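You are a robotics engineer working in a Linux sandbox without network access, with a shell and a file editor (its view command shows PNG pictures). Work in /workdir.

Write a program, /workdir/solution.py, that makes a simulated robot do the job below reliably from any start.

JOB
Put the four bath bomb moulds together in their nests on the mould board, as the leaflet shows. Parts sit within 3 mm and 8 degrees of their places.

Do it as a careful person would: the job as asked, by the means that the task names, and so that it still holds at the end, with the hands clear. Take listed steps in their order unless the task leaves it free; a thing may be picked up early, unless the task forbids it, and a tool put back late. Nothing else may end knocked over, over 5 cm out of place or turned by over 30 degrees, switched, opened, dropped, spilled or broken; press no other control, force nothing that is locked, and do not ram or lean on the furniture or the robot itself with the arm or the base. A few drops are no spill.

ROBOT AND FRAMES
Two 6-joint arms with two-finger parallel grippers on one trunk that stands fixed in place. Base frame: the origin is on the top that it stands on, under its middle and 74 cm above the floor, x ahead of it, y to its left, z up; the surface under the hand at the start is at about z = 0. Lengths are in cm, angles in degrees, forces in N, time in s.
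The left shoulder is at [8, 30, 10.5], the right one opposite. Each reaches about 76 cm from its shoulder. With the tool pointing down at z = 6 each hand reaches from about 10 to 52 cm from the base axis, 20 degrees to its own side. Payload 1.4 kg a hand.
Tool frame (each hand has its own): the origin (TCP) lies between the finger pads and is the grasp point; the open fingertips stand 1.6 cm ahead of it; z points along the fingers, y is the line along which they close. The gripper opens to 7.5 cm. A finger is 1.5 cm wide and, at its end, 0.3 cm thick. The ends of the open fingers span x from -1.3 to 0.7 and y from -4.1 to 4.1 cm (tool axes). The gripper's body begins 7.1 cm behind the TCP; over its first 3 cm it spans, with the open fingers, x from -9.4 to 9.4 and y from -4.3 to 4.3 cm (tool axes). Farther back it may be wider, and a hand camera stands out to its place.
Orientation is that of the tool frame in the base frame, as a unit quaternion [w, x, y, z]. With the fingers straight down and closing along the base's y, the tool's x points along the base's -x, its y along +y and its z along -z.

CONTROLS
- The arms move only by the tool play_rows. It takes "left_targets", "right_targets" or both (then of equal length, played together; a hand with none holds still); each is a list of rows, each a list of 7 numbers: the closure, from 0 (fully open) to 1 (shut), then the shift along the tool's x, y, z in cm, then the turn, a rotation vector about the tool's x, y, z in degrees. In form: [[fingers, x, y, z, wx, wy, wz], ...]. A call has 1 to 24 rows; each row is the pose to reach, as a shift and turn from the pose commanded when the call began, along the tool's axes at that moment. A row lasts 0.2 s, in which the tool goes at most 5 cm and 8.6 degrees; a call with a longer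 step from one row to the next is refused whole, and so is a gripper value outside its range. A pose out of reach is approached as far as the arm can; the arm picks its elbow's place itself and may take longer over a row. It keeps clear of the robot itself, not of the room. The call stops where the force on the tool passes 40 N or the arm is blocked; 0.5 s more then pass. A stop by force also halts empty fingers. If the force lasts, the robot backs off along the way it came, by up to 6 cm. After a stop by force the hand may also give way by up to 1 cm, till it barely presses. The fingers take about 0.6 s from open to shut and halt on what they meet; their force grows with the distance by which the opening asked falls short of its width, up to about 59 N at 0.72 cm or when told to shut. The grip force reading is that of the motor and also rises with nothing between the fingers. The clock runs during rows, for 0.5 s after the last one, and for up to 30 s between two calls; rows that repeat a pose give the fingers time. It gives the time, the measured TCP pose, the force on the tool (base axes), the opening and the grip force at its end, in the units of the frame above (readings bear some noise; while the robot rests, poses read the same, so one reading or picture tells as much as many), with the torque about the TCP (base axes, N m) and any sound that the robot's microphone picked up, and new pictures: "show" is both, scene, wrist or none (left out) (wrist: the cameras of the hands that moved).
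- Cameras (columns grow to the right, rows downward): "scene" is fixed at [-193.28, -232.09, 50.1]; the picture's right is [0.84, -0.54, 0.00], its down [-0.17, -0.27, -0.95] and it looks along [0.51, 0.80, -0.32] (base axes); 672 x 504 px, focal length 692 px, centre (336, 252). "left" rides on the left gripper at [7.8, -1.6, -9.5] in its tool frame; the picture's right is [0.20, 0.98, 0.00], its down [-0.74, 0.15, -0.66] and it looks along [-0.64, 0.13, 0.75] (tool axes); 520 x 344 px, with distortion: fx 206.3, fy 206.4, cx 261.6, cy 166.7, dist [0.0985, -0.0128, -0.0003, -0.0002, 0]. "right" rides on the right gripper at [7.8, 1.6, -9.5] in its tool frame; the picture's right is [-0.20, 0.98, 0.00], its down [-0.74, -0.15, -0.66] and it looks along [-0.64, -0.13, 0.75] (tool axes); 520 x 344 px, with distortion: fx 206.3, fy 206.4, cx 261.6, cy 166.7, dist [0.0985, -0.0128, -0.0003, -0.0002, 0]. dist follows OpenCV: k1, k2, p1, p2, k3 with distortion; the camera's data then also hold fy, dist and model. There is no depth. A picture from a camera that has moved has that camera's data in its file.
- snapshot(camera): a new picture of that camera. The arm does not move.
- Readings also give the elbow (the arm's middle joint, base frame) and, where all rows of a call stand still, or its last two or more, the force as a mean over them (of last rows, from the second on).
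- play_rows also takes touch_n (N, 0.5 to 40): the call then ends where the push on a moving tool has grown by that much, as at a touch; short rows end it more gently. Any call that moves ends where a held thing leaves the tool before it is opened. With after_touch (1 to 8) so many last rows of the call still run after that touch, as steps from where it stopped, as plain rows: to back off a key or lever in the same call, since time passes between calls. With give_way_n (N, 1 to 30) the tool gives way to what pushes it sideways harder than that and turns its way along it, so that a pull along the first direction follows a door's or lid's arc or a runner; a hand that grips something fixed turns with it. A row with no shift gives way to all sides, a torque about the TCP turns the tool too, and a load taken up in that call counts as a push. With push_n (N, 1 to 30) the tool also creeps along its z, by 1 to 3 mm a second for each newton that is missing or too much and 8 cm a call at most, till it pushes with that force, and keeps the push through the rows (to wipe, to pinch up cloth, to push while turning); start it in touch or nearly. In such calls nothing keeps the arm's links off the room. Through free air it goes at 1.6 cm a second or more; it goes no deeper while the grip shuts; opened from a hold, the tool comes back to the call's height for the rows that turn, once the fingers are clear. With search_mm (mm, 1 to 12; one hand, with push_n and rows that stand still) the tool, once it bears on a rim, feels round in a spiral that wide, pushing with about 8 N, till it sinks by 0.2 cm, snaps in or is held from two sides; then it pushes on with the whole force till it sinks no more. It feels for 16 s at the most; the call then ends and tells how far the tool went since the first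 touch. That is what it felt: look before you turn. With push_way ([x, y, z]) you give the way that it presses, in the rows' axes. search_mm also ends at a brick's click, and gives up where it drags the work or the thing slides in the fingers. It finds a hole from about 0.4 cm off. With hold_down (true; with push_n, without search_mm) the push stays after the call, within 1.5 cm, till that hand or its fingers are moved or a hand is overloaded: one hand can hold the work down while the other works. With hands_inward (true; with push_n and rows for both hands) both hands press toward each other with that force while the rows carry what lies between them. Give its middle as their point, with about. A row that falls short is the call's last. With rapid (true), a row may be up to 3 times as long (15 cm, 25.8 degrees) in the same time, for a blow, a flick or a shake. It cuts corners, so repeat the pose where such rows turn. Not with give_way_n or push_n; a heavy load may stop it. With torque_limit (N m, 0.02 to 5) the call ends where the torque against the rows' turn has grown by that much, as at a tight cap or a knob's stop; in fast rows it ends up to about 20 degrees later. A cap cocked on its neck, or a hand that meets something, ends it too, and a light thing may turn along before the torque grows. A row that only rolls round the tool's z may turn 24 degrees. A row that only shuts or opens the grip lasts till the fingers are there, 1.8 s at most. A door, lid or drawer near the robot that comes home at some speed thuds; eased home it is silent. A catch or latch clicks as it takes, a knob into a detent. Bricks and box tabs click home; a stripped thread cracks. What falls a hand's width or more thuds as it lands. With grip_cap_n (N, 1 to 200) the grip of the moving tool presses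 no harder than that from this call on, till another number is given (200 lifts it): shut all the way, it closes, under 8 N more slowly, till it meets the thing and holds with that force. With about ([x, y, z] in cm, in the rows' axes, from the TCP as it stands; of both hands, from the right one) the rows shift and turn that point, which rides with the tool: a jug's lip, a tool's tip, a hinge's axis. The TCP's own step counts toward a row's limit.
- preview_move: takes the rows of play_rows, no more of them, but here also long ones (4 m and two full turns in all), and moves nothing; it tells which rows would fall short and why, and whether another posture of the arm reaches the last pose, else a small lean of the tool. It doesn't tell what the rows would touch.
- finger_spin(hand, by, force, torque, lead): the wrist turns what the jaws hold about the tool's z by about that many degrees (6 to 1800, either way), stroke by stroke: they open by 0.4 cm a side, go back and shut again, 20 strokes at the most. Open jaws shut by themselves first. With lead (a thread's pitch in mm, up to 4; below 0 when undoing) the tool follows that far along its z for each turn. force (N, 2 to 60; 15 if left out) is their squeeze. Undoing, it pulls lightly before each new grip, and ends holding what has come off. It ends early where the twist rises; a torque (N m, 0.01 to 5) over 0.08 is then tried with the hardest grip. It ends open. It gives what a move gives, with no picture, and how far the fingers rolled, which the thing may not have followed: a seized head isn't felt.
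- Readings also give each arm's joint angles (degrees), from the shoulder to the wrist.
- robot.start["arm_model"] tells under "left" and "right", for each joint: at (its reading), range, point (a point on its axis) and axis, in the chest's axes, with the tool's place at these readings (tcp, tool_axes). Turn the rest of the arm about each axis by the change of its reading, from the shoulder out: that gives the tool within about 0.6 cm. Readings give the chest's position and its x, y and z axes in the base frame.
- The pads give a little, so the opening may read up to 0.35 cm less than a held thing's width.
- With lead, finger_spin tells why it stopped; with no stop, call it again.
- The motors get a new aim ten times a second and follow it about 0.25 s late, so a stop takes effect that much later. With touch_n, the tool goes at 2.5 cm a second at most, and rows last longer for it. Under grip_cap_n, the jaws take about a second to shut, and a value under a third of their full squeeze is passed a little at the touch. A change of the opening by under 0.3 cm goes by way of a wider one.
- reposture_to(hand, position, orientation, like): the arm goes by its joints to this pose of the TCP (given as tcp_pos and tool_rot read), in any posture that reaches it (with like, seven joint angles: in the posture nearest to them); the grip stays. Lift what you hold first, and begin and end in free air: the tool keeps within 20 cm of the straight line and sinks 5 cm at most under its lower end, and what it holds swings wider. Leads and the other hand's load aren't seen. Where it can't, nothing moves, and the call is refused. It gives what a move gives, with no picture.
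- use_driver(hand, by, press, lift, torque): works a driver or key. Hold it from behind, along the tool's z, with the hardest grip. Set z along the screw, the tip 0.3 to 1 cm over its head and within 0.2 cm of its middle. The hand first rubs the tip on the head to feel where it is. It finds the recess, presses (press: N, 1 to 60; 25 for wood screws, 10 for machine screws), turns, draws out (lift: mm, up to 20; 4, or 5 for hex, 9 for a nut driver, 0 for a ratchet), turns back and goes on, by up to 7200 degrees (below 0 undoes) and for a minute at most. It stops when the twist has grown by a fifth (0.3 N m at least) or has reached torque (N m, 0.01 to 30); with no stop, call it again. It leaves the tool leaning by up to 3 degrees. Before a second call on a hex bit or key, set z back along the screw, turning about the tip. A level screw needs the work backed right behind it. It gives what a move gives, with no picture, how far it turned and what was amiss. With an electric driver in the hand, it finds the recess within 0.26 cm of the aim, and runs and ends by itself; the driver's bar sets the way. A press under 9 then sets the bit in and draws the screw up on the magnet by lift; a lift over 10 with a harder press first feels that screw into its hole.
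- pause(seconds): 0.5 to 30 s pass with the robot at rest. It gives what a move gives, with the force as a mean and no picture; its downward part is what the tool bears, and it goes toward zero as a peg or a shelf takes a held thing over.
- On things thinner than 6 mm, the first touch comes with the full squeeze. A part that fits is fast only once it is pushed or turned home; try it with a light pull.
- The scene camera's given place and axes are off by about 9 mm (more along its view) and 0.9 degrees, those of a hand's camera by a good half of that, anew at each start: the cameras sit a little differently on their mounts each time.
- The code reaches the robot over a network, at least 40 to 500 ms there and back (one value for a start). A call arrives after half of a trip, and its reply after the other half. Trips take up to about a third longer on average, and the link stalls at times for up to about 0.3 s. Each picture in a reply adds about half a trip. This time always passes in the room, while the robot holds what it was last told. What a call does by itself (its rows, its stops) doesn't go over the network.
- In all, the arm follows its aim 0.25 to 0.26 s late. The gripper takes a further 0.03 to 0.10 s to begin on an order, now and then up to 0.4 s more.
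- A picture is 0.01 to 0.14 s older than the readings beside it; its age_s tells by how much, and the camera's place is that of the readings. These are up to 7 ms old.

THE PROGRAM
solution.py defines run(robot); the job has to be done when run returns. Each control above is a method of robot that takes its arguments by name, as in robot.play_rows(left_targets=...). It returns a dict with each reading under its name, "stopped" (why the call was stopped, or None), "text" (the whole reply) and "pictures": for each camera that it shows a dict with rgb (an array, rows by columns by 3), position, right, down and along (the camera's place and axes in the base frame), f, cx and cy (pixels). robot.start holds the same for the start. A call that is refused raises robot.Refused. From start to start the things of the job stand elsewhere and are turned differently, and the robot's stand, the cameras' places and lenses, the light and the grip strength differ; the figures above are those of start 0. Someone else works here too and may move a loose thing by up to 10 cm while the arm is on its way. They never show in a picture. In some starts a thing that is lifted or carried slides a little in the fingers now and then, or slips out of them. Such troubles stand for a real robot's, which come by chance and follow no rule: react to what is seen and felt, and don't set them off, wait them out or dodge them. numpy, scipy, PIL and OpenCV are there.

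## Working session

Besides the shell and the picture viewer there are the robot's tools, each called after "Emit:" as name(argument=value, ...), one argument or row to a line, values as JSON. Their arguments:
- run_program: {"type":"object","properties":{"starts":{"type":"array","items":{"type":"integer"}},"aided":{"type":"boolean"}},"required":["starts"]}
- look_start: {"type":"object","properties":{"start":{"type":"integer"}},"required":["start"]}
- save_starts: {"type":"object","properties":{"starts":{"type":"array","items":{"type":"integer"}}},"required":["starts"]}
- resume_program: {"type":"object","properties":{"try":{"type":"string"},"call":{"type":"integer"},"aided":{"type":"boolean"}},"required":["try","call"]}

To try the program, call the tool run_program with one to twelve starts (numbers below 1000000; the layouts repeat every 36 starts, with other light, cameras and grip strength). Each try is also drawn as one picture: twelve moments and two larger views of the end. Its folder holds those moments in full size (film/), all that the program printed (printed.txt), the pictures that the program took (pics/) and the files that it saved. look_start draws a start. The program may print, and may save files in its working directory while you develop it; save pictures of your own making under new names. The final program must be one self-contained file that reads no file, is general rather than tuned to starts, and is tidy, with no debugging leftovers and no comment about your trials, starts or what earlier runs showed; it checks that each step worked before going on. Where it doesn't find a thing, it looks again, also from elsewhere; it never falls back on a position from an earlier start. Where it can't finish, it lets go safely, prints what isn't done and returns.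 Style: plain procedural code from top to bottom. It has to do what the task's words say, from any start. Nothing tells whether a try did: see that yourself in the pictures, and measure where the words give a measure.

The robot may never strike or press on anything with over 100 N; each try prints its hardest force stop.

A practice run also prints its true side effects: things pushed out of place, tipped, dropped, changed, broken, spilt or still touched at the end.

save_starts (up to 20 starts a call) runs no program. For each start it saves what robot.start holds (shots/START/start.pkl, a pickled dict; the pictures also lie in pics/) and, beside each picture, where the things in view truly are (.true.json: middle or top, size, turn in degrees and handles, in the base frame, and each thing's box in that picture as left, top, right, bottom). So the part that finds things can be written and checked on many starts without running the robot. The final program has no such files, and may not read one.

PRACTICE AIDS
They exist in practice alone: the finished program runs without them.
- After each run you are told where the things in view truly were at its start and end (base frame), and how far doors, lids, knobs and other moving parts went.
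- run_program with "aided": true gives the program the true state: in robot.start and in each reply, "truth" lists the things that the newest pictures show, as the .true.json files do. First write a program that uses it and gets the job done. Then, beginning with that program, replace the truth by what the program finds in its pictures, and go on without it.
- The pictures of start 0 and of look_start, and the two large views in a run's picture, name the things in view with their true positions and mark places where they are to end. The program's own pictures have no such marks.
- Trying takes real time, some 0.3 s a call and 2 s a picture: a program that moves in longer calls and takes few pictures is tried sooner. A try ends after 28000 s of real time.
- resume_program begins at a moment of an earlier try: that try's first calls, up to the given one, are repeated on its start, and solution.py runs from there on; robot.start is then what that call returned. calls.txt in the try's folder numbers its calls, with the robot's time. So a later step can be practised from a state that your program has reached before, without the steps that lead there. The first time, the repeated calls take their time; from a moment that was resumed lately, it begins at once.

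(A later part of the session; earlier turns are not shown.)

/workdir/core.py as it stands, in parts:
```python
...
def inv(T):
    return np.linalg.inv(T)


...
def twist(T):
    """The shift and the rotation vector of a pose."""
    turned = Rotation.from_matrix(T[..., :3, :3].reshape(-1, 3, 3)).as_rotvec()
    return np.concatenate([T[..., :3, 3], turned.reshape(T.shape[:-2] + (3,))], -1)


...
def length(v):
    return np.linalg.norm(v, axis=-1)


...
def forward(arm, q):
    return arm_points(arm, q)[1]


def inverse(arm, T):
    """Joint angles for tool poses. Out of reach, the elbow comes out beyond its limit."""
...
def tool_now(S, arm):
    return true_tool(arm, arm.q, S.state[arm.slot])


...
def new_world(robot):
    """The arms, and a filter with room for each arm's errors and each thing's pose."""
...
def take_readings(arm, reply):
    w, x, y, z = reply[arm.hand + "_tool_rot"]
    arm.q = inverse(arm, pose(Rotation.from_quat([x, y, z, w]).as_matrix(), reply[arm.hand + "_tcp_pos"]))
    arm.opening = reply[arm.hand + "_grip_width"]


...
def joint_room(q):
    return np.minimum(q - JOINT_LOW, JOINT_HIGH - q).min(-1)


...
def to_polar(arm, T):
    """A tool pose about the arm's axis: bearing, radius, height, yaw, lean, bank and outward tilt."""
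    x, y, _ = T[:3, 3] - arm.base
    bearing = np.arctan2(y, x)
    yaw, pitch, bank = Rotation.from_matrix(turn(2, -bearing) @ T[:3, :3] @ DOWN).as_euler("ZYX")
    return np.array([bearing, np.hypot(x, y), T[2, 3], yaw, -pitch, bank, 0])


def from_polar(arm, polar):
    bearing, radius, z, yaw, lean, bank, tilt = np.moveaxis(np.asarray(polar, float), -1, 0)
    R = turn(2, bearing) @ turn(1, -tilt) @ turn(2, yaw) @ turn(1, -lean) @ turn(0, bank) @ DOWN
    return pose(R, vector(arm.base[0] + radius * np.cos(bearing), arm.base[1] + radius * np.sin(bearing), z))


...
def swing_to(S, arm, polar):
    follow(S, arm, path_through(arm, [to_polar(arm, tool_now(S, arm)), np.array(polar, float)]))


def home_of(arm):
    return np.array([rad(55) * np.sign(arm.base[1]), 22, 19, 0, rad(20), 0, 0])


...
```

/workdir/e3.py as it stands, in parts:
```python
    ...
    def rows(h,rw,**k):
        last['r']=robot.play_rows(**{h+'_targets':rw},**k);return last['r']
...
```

View /workdir/tmp/m.png

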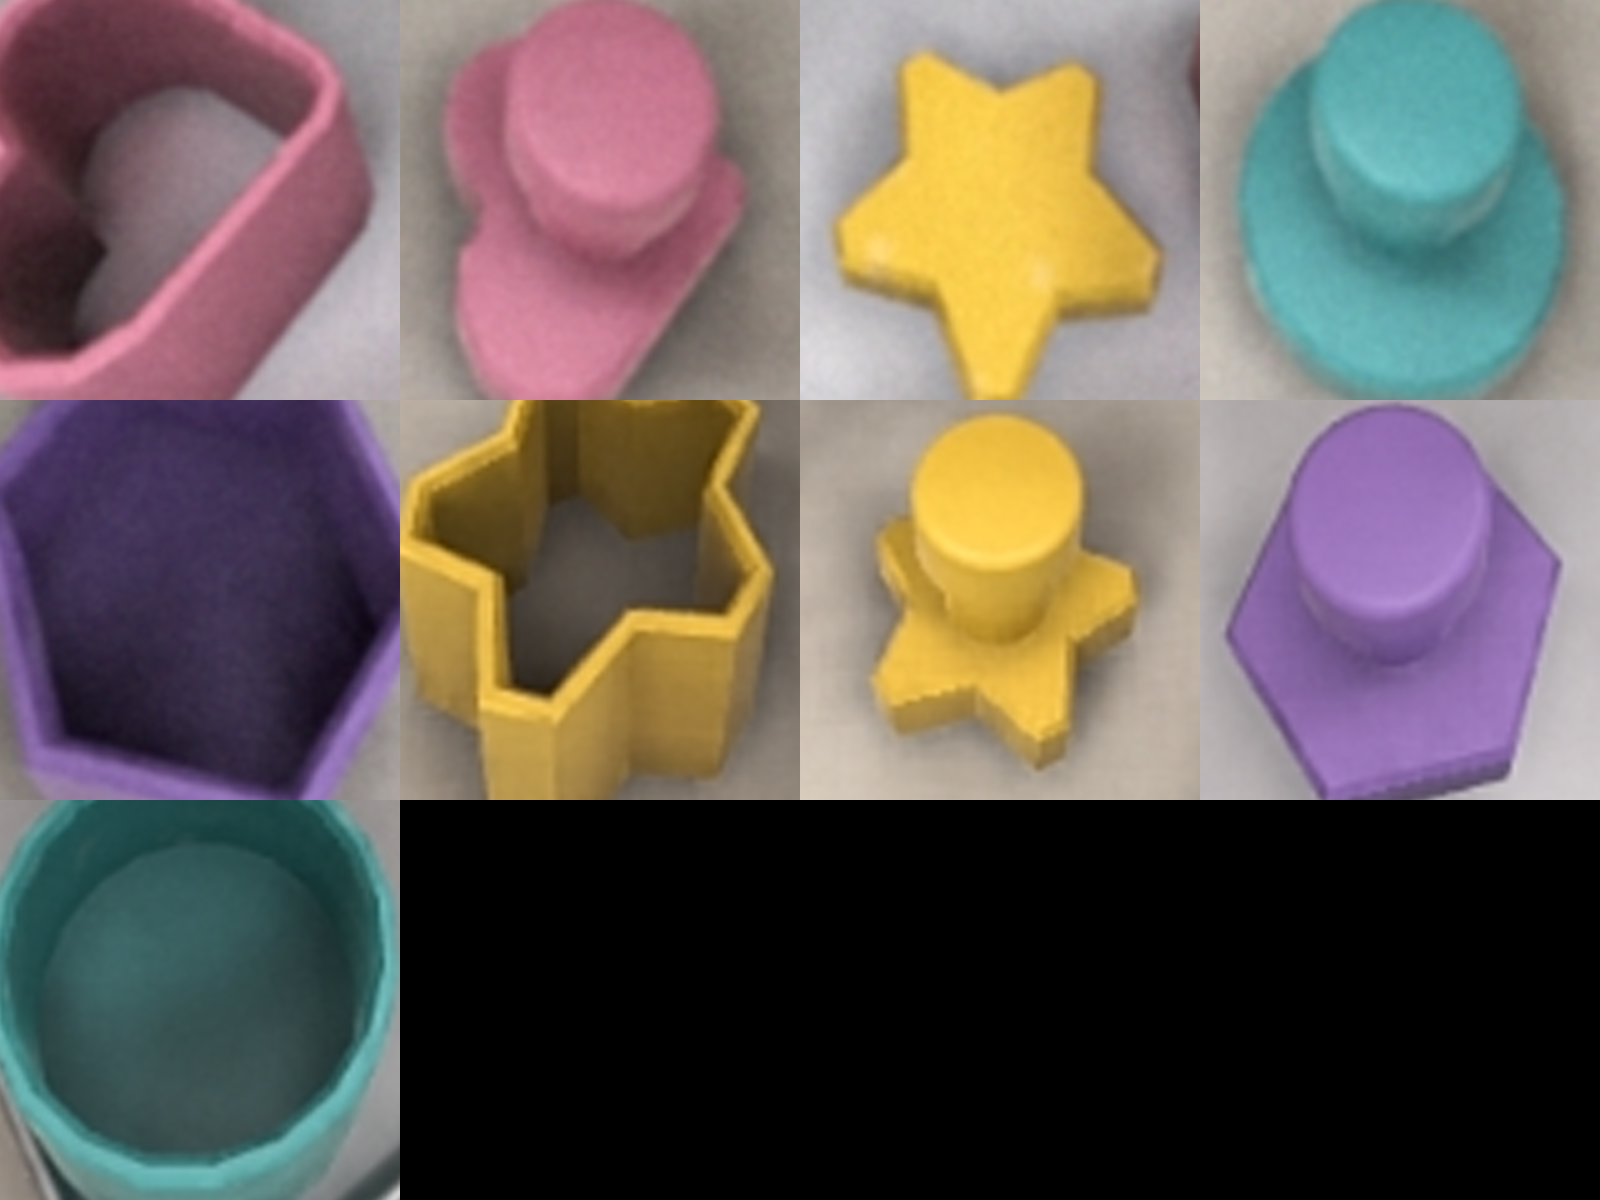

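```bash
cd /workdir && cat > e4.py <<'E'

import pickle
def run(robot):
    S=new_world(robot);rng=np.random.default_rng(1);out=[]
    for arm in S.arms.values():
        swing_to(S, arm, np.r_[to_polar(arm, tool_now(S, arm))[0], home_of(arm)[1:]]);swing_to(S, arm, home_of(arm))
    def prev(arm,Ts):
        st=twist(inv(forward(arm,arm.aim))@np.array(Ts));rows=np.c_[np.zeros(len(st)),st[:,:3],np.degrees(st[:,3:])]
        return robot.preview_move(**{arm.hand+'_targets':rows.tolist()})
    def sync(arm,p):
        swing_to(S,arm,p);T=from_polar(arm,p);x,y,z,w=Rotation.from_matrix(T[:3,:3]).as_quat();q=inverse(arm,T)
        take_readings(arm,robot.reposture_to(hand=arm.hand,position=T[:3,3].tolist(),orientation=[w,x,y,z]));arm.aim=q
    arm=S.arms['left'];sync(arm,(0,22,14,0,.1,0,0));n=0
    while len(out)<260:
        p=np.r_[rng.uniform(-.8,.8),rng.uniform(7.5,16),rng.uniform(1.5,9),rad(rng.uniform(-110,110)),rad(rng.uniform(-40,15)),0,0]
        T=from_polar(arm,p)
        if joint_room(inverse(arm,T))<rad(2): continue
        v=p.copy();v[1]=22;v[2]=9
        if joint_room(inverse(arm,from_polar(arm,v)))<rad(2): continue
        r=prev(arm,[from_polar(arm,v),T]);out.append(('base','left',T,r['text']))
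        if n<3: print({k:v for k,v in r.items() if k!='pictures'});n+=1
    sync(arm,(-.8,26,14,0,.2,0,0))
    while len(out)<460:
        a=rng.uniform(-1.3,1.3);d=rng.uniform(6,13);X=np.array([d*np.cos(a),d*np.sin(a),rng.uniform(1.5,14)]);b=np.arctan2(*(X-arm.base)[1::-1])
        p=np.r_[b,length((X-arm.base)[:2]),X[2],rad(rng.uniform(-110,110)),rad(rng.uniform(-20,30)),0,0];T=from_polar(arm,p)
        v=p.copy();v[0]=-.8
        if min(joint_room(inverse(arm,T)),joint_room(inverse(arm,from_polar(arm,v))))<rad(2): continue
        out.append(('mast','left',T,prev(arm,[from_polar(arm,v),T])['text']))
    pickle.dump(out,open('prev.pkl','wb'))
E
cat core.py e4.py > solution.py
```

```text
(no output)
```

Emit:
run_program(
  starts=[16],
)

```text
start 16: the program ran to its end; ended at 88 s after 468 calls; force stops 0; side effects: none; picture: runs/008_start16/film.png
truly, at the start (base frame, cm): mould board middle [28.1, -30.0, 0.9], turned -86.0 degrees; heart mould base middle [10.8, 0.7, 0.7], turned 177.0 degrees; heart mould sleeve middle [26.5, -45.6, 2.6], turned 135.0 degrees; heart mould plunger middle [41.3, -67.9, 2.7], turned -48.0 degrees; star mould base middle [14.1, -47.6, 0.7], turned -30.0 degrees; star mould sleeve middle [24.6, 11.0, 2.2], turned 158.0 degrees; star mould plunger middle [18.5, -11.5, 2.7], turned 165.0 degrees; round mould cup middle [48.9, 4.9, 2.2], turned 165.0 degrees; round mould plunger middle [50.9, -55.7, 2.7], turned -95.0 degrees; hexagon mould cup middle [36.7, -55.3, 2.6], turned 21.0 degrees; hexagon mould plunger middle [37.7, -5.4, 3.1], turned 3.0 degrees; blue hose plug middle [37.2, 29.5, 4.5], turned -90.0 degrees; red hose plug middle [37.2, 34.0, 4.5], turned -90.0 degrees; blue air hose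 middle [27.6, 25.5, 1.5]; blue hose plug middle [37.2, 21.5, 4.5], turned -90.0 degrees; yellow hose plug middle [37.2, 38.5, 4.5], turned -90.0 degrees
truly, at the end (base frame, cm): mould board middle [28.1, -30.0, 0.9], turned -86.0 degrees; heart mould base middle [10.8, 0.7, 0.7], turned 177.0 degrees; heart mould sleeve middle [26.5, -45.6, 2.6], turned 135.0 degrees; heart mould plunger middle [41.3, -67.9, 2.7], turned -48.0 degrees; star mould base middle [14.1, -47.6, 0.7], turned -30.0 degrees; star mould sleeve middle [24.6, 11.0, 2.2], turned 158.0 degrees; star mould plunger middle [18.5, -11.5, 2.7], turned 165.0 degrees; round mould cup middle [48.9, 4.9, 2.2], turned 165.0 degrees; round mould plunger middle [50.9, -55.7, 2.7], turned -95.0 degrees; hexagon mould cup middle [36.7, -55.3, 2.6], turned 21.0 degrees; hexagon mould plunger middle [37.7, -5.4, 3.1], turned 3.0 degrees; red hose plug middle [37.2, 16.0, 4.5], turned -90.0 degrees; red air hose middle [24.1, 25.0, 1.1]; blue air hose middle [27.6, 25.5, 1.5]; blue hose plug middle [37.2, 21.5, 4.5], turned -90.0 degrees; plunger pan middle [32.4, -52.5, 0.6], turned -90.0 degrees
{'stopped': None, 'text': 'every row is in reach', 'every row is in reach': ''}
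{'stopped': None, 'text': 'every row is in reach', 'every row is in reach': ''}
{'stopped': None, 'text': "left hand would fall short: row 2 (row 2: the arm would meet the robot's body; short by 1.8 cm and 0.0 degrees; no clear posture reaches the last pose from here; it does with the tool turned by [7.0, 13.0, 5.0] degrees about the base axes)", 'left hand would fall short': "row 2 (row 2: the arm would meet the robot's body; short by 1.8 cm and 0.0 degrees; no clear posture reaches the last pose from here; it does with the tool turned by [7.0, 13.0, 5.0] degrees about the base axes)"}
```

```bash
cd /workdir && ls && wc -l src/*.py && cat src/a_base.py
```

```text
cal1.py
cal2.py
cal3.py
calf.py
cam.py
core.py
e1.py
e2.py
e3.py
e4.py
err1.py
geo.py
hue.py
kin.py
leaf.py
mk.sh
mont.py
pics
rp.py
runs
shape.py
shots
solution.py
src
start0
t1.py
tab.py
tmp
v.py
  338 src/a_base.py
  554 src/b_see.py
  362 src/c_move.py
  364 src/d_job.py
  132 src/z_dev.py
 1750 total
"""Put the four bath bomb moulds together in their nests on the mould board.

The hand cameras find the board, the leaflet and the parts. One Kalman filter, fed by
fitting the known shapes to the picture edges, holds where they are and how each arm's
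readings are off. Each part is lined up with its place by sight, lowered and checked.
Lengths are in cm, angles in radians, poses are 4 x 4 matrices.
"""
from itertools import product
from types import SimpleNamespace as Record

import cv2
import numpy as np
from numpy import radians as rad
from scipy.spatial import ConvexHull
from scipy.spatial.transform import Rotation

HANDS = ("left", "right")
ORDER = ("star base", "heart base", "star sleeve", "heart sleeve", "hexagon cup", "round cup",
         "hexagon plunger", "round plunger", "star plunger", "heart plunger")

# The moulds, as seen from above with the board upright as in the leaflet.
HEART_HALF = np.array([(0.177, -2.159), (2.181, 0.138), (2.396, 0.754), (2.297, 1.414),
                       (1.873, 1.923), (1.241, 2.159), (0.569, 2.026)])
NEST = {"heart": (-4.378, 4.18), "star": (4.38, 4.245),
        "round": (-4.385, -4.22), "hexagon": (4.384, -4.21)}
SYMMETRY = {"heart": 1, "star": 5, "round": 12, "hexagon": 6}
HUE = {"heart": (-24, 15), "star": (46, 20), "round": (184, 22), "hexagon": (-98, 22)}
HEIGHT = {"base": 1.4, "sleeve": 4.4, "cup": 4.4, "plunger": 5.4}
BOARD_TOP, RIM_TOP, CUP_FLOOR, TRAY_FLOOR = 1.31, 1.7, 0.34, 0.4

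# The coloured drawings on the leaflet: to the left of its middle, and up along its face.
LEAFLET_TILT = rad(30)
DRAWINGS = {
    "heart": [(1.5, 26.9), (-8.8, 26.9), (6.1, 22.9), (-4.2, 22.8), (16.4, 9.3), (4.1, 11.1), (-10.3, 9.9)],
    "star": [(5.7, 26.9), (-4.8, 26.9), (2.9, 22.0), (-7.5, 21.8), (13.1, 8.5), (-0.9, 9.8), (-15.4, 9.8)],
    "round": [(-19.2, 26.9), (-13.2, 21.0), (17.6, 6.6), (5.9, 7.6), (-10.3, 4.8)],
    "hexagon": [(-15.1, 26.9), (-16.6, 20.2), (14.3, 5.8), (1.0, 6.4), (-15.4, 4.8)]}

# The arm and the gripper. A finger's y is counted outward from its pad.
UPPER_ARM, FOREARM, FOREARM_BEND, WRIST = 26.4, np.hypot(24.5, 6.0), np.arctan2(6.0, 24.5), 7.41
TOOL_OFFSET = np.array([4.4, 0.0, 16.63])
DOWN = np.diag([-1.0, 1.0, -1.0])
JOINT_LOW, JOINT_HIGH = rad([-135, -80, 20, -88, -88, -118]), rad([135, 118, 172, 88, 88, 118])
JOINT_PLAY = rad([0.08, 0.1, 0.1, 0.2, 0.2, 0.2])
FULL_OPENING, GRIP_FORCE = 7.5, 30
FINGER_EDGES = (([(0.666, 0.416, 0.935), (0.62, 0.787, -1.065), (0.68, 2.162, -4.565)], 1),
                ([(-1.036, 0.031, 0.935), (-2.833, 0.119, -1.065), (-4.924, 0.269, -3.365)], -1))
FINGER_HULL = np.array([(0.8, -0.03, 1.8), (-0.6, -0.03, 1.8), (0.8, 0.45, 1.8), (-0.6, 0.45, 1.8),
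                        (0.8, -0.03, -7), (0.8, 3.0, -5.5), (-5.3, -0.03, -3.3), (-9.6, -0.03, -6),
                        (-9.6, 3.0, -6)])
FINGER_POINTS = np.array([(0.66, 0.3, 1.6), (-0.45, 0.3, 1.6), (0.65, 0.6, 0), (-1.8, 0.4, 0.1),
                          (0.65, 1.2, -2), (-3.3, 0.6, -1.6), (0.68, 2.2, -4.5), (-4.9, 1.0, -3.4),
                          (-7.2, 1.8, -4.6), (0.68, 2.8, -6), (-4.4, 2.8, -5.7), (-9.4, 2.8, -6),
                          (-9.4, 0, -6)])
BODY_BALLS = np.array([(-7.3, 2.4, -8, 2.3), (-7.3, -2.4, -8, 2.3), (-1.5, 2.4, -8, 2.3),
                       (-1.5, -2.4, -8, 2.3), (-4.4, 0, -12, 3.2), (3, 0, -12, 1.5)])

# What the filter holds for an arm: joint offsets, sag, tool offset and a passing wobble.
WOBBLE = np.r_[[0.1] * 3, rad([0.3] * 3)]
ARM_SPREAD = np.r_[rad([2.5] * 6), rad([0.8] * 3), [0.2] * 3, rad([0.4] * 3), WOBBLE]


class Trouble(Exception):
    """A step did not work out."""


class Lost(Trouble):
    """A thing is no longer where it was."""


# ---------------------------------------------------------------- poses

def turn(axis, angle):
    """Rotation matrices about a coordinate axis."""
    R = np.zeros(np.shape(angle) + (3, 3))
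    i, j = (axis + 1) % 3, (axis + 2) % 3
    R[..., axis, axis] = 1
    R[..., i, i] = R[..., j, j] = np.cos(angle)
    R[..., j, i], R[..., i, j] = np.sin(angle), -np.sin(angle)
    return R


def vector(*parts):
    return np.stack(np.broadcast_arrays(*parts), -1)


def pose(R=np.eye(3), t=(0, 0, 0)):
    T = np.zeros(np.broadcast_shapes(np.shape(R)[:-2], np.shape(t)[:-1]) + (4, 4))
    T[..., :3, :3], T[..., :3, 3], T[..., 3, 3] = R, t, 1
    return T


def flat(x, y, z, yaw=0.0):
    return pose(turn(2, yaw), vector(x, y, z))


def inv(T):
    return np.linalg.inv(T)


def apply(T, points):
    return np.asarray(points) @ np.swapaxes(T[..., :3, :3], -1, -2) + T[..., None, :3, 3]


def nudge(d):
    """The pose of a shift and a rotation vector."""
    d = np.array(d, float)
    R = Rotation.from_rotvec(d[..., 3:].reshape(-1, 3)).as_matrix()
    return pose(R.reshape(d.shape[:-1] + (3, 3)), d[..., :3])


def twist(T):
    """The shift and the rotation vector of a pose."""
    turned = Rotation.from_matrix(T[..., :3, :3].reshape(-1, 3, 3)).as_rotvec()
    return np.concatenate([T[..., :3, 3], turned.reshape(T.shape[:-2] + (3,))], -1)


def adjoint(T):
    """Maps a small nudge before T to the same nudge after T."""
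    back = inv(T)
    R = back[:3, :3]
    return np.block([[R, np.cross(back[:3, 3], R.T).T], [np.zeros((3, 3)), R]])


def wrap(angle, period=2 * np.pi):
    return (angle + period / 2) % period - period / 2


def yaw_of(T):
    return np.arctan2(T[..., 1, 0], T[..., 0, 0])


def tilt_of(T):
    return np.arccos(np.clip(T[..., 2, 2], -1, 1))


def length(v):
    return np.linalg.norm(v, axis=-1)


# ---------------------------------------------------------------- shapes

def normals(outline):
    side = np.roll(outline, -1, 0) - outline
    return side[:, ::-1] * [1, -1] / length(side)[:, None]


def grow(outline, by):
    n = normals(outline)
    m = np.roll(n, 1, 0)
    return outline + by * (n + m) / (1 + (n * m).sum(1))[:, None]


def polygon(radius, corners):
    a = np.arange(corners) * 2 * np.pi / corners
    return radius * vector(np.cos(a), np.sin(a))


def outline_of(family):
    if family == "heart":
        return np.vstack([HEART_HALF, [(0, 1.486)], HEART_HALF[::-1] * [-1, 1]])
    if family == "star":
        ray = np.array([(2.395, -0.256), (2.395, 0.256), (1.21, 0.879)])
        return np.vstack([ray @ turn(2, rad(90 + 72 * k))[:2, :2].T for k in range(5)])
    return polygon(2.349, 24) if family == "round" else polygon(2.499, 6)


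def prisms_of(name):
    """A thing as prisms: outer outline, inner outline or None, bottom, top."""
    if name == "board":
        return [(grow(outline_of(f), 0.83) + at, grow(outline_of(f), 0.5) + at, BOARD_TOP, RIM_TOP)
                for f, at in NEST.items()]
    family, kind = name.split()
    outline = outline_of(family)
    if kind == "base":
        return [(outline, None, 0, HEIGHT[kind])]
    if kind == "plunger":
        at = (0, 0.13 if family == "heart" else 0)
        return [(outline, None, 0, 1.55), (polygon(0.87, 16) + at, None, 1.55, 3.97),
                (polygon(1.22, 16) + at, None, 3.97, HEIGHT[kind])]
    tube = [(grow(outline, 0.36), grow(outline, 0.15), 0, HEIGHT[kind])]
    return tube + [(grow(outline, 0.16), None, 0, CUP_FLOOR)] * (kind == "cup")


def walls_of(prisms, fat=0.0):
    walls = []
    for k, (outer, inner, low, high) in enumerate(prisms):
        for ring in [grow(outer, fat)] + ([] if inner is None else [grow(inner, -fat)]):
            walls += [(*a, *b, low, high + fat, k) for a, b in zip(ring, np.roll(ring, -1, 0))]
    return np.array(walls)


def make_shape(name):
    """Points along a thing's edges, each with its direction and its two faces' normals."""
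    prisms, rows = prisms_of(name), []
    for outer, inner, low, high in prisms:
        for ring in [outer] + ([] if inner is None else [inner[::-1]]):
            faces = np.c_[normals(ring), np.zeros(len(ring))]
            for i, (a, b) in enumerate(zip(ring, np.roll(ring, -1, 0))):
                edges = [((*a, low), (*b, low), (0, 0, -1)), ((*a, high), (*b, high), (0, 0, 1))]
                if np.cross(faces[i - 1], faces[i])[2] > 0:
                    edges.append(((*a, low), (*a, high), faces[i - 1]))
                for start, end, other in edges:
                    way = np.subtract(end, start)
                    count = max(1, round(length(way) / 0.3))
                    rows += [(start + way * (k + 0.5) / count, way / length(way), faces[i], other)
                             for k in range(count)]
    points, ways, face, other = np.array(rows, float).transpose(1, 0, 2)
    return Record(prisms=prisms, points=points, ways=ways, face=face, other=other,
                  walls=walls_of(prisms), fat_walls=walls_of(prisms, 0.12))


SHAPES = {name: make_shape(name) for name in ("board",) + ORDER}


def family_of(name):
    return name.split()[0]


def kind_of(name):
    return name.split()[-1]


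def hidden_by_walls(walls, eye, points):
    """Which points have a solid made of these walls between them and the eye."""
    d = eye - points
    side = walls[:, 2:4] - walls[:, :2]
    ax, ay = walls[:, 0] - points[:, :1], walls[:, 1] - points[:, 1:2]
    den = d[:, :1] * side[:, 1] - d[:, 1:2] * side[:, 0] + 1e-12
    t, s = (ax * side[:, 1] - ay * side[:, 0]) / den, (ax * d[:, 1:2] - ay * d[:, :1]) / den
    z, meets, near = points[:, 2:] + t * d[:, 2:], (s >= 0) & (s < 1), 0.03 / length(d)
    hidden = (meets & (t > near[:, None]) & (t < 1) & (z > walls[:, 4]) & (z < walls[:, 5])).any(1)
    for k in np.unique(walls[:, 6]):
        own = walls[:, 6] == k
        for level in walls[own][0, 4:6]:
            cap = (level - points[:, 2]) / (d[:, 2] + 1e-12)
            inside = (meets[:, own] & (t[:, own] > cap[:, None])).sum(1) % 2 == 1
            hidden |= (cap > near) & (cap < 1) & inside
    return hidden


def hidden_by_hull(corners, eye, points):
    """Which points have the convex hull of these corners between them and the eye."""
    planes = ConvexHull(corners).equations
    start = planes[:, :3] @ eye + planes[:, 3]
    rate = (points - eye) @ planes[:, :3].T + 1e-12
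    t = -start / rate
    return np.where(rate < 0, t, 0).max(1) < np.where(rate > 0, t, 1).min(1)


def box_corners(low, high):
    return np.array(list(product(*zip(low, high))), float)


def on_fingers(points, opening):
    """Points given for one finger, on both fingers in the tool frame."""
    one = np.add(points, (0, opening / 2, 0))
    return np.vstack([one, one * (1, -1, 1)])


def hidden_by_gripper(opening, eye, points):
    hulls = np.split(on_fingers(FINGER_HULL, opening), 2) + [box_corners((-10, -5, -20), (1, 5, -5.6))]
    return np.any([hidden_by_hull(hull, eye, points) for hull in hulls], 0)


def leaflet_boxes():
    """The leaflet and the press beside it, as convex corner sets in the leaflet's frame."""
    wedge = [(x, y, z) for y in (-21.5, 21.5) for x, z in ((0, 0), (15.8, 27.3), (20, 27.3), (20, 0))]
    return [np.array(wedge), box_corners((-8.4, 41, 0), (14, 150, 8)), box_corners((0, 41, 0), (14, 150, 29))]


# ---------------------------------------------------------------- the arms

def hand_pose(position, yaw, lean):
    """Fingers down and closing level, leaning forward, with the camera looking along yaw."""
    return pose(turn(2, yaw) @ turn(1, -np.asarray(lean)) @ DOWN, position)


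def arm_points(arm, q):
    """Shoulder, elbow, wrist joint and roll centre, and the tool's pose, for joint angles."""
    swing, shoulder, elbow, wrist, side, roll = np.moveaxis(q, -1, 0)

    def along(pitch):
        return vector(np.sin(pitch) * np.cos(swing), np.sin(pitch) * np.sin(swing), np.cos(pitch))

    points = [arm.base + 2 * along(np.pi / 2)]
    for link, pitch in ((UPPER_ARM, shoulder), (FOREARM, shoulder + elbow - FOREARM_BEND),
                        (WRIST, shoulder + elbow + wrist)):
        points.append(points[-1] + link * along(pitch))
    R = turn(2, swing) @ turn(1, pitch - np.pi) @ turn(0, side) @ turn(2, roll) @ DOWN
    return points, pose(R, points[-1] + R @ TOOL_OFFSET)


def forward(arm, q):
    return arm_points(arm, q)[1]


def inverse(arm, T):
    """Joint angles for tool poses. Out of reach, the elbow comes out beyond its limit."""
    R = T[..., :3, :3]
    centre = T[..., :3, 3] - R @ TOOL_OFFSET - arm.base
    swing = np.arctan2(centre[..., 1], centre[..., 0])
    M = turn(2, -swing) @ R @ DOWN
    pitch = np.arctan2(M[..., 0, 2], M[..., 2, 2]) + np.pi
    out = length(centre[..., :2]) - 2 - WRIST * np.sin(pitch)
    up = centre[..., 2] - WRIST * np.cos(pitch)
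    bend = np.arccos(np.clip((out ** 2 + up ** 2 - UPPER_ARM ** 2 - FOREARM ** 2)
                             / (2 * UPPER_ARM * FOREARM), -1, 1))
    shoulder = np.arctan2(out, up) - np.arctan2(FOREARM * np.sin(bend), UPPER_ARM + FOREARM * np.cos(bend))
    elbow = bend + FOREARM_BEND
    return vector(swing, shoulder, elbow, pitch - shoulder - elbow,
                  -np.arcsin(np.clip(M[..., 1, 2], -1, 1)), np.arctan2(M[..., 1, 0], M[..., 1, 1]))


def joint_error(arm, q, errors):
    """How far the joints stand from their readings: fixed offsets, and sag under the hand's weight."""
    points, T = arm_points(arm, q)
    weight = apply(T, [(-4, 0, -15)])[..., 0, :]
    outward = vector(np.cos(q[..., 0]), np.sin(q[..., 0]), 0)
    levers = vector(*[((weight - p) * outward).sum(-1) / 30 for p in points[:3]])
    sag = errors[..., 6:9] * levers
    return errors[..., :6] + vector(0, sag[..., 0], sag[..., 1], sag[..., 2], 0, 0)


def true_tool(arm, q, errors):
    """Where the tool truly is at these joint readings."""
    return forward(arm, q + joint_error(arm, q, errors)) @ nudge(errors[..., 9:15] + errors[..., 15:21])


def joints_for(S, arm, T):
    """The joint readings at which the tool truly is at T."""
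    errors = S.state[arm.slot]
    q = inverse(arm, T @ inv(nudge(errors[9:15] + errors[15:21])))
    return q - joint_error(arm, q - errors[:6], errors)


def tool_now(S, arm):
    return true_tool(arm, arm.q, S.state[arm.slot])
```

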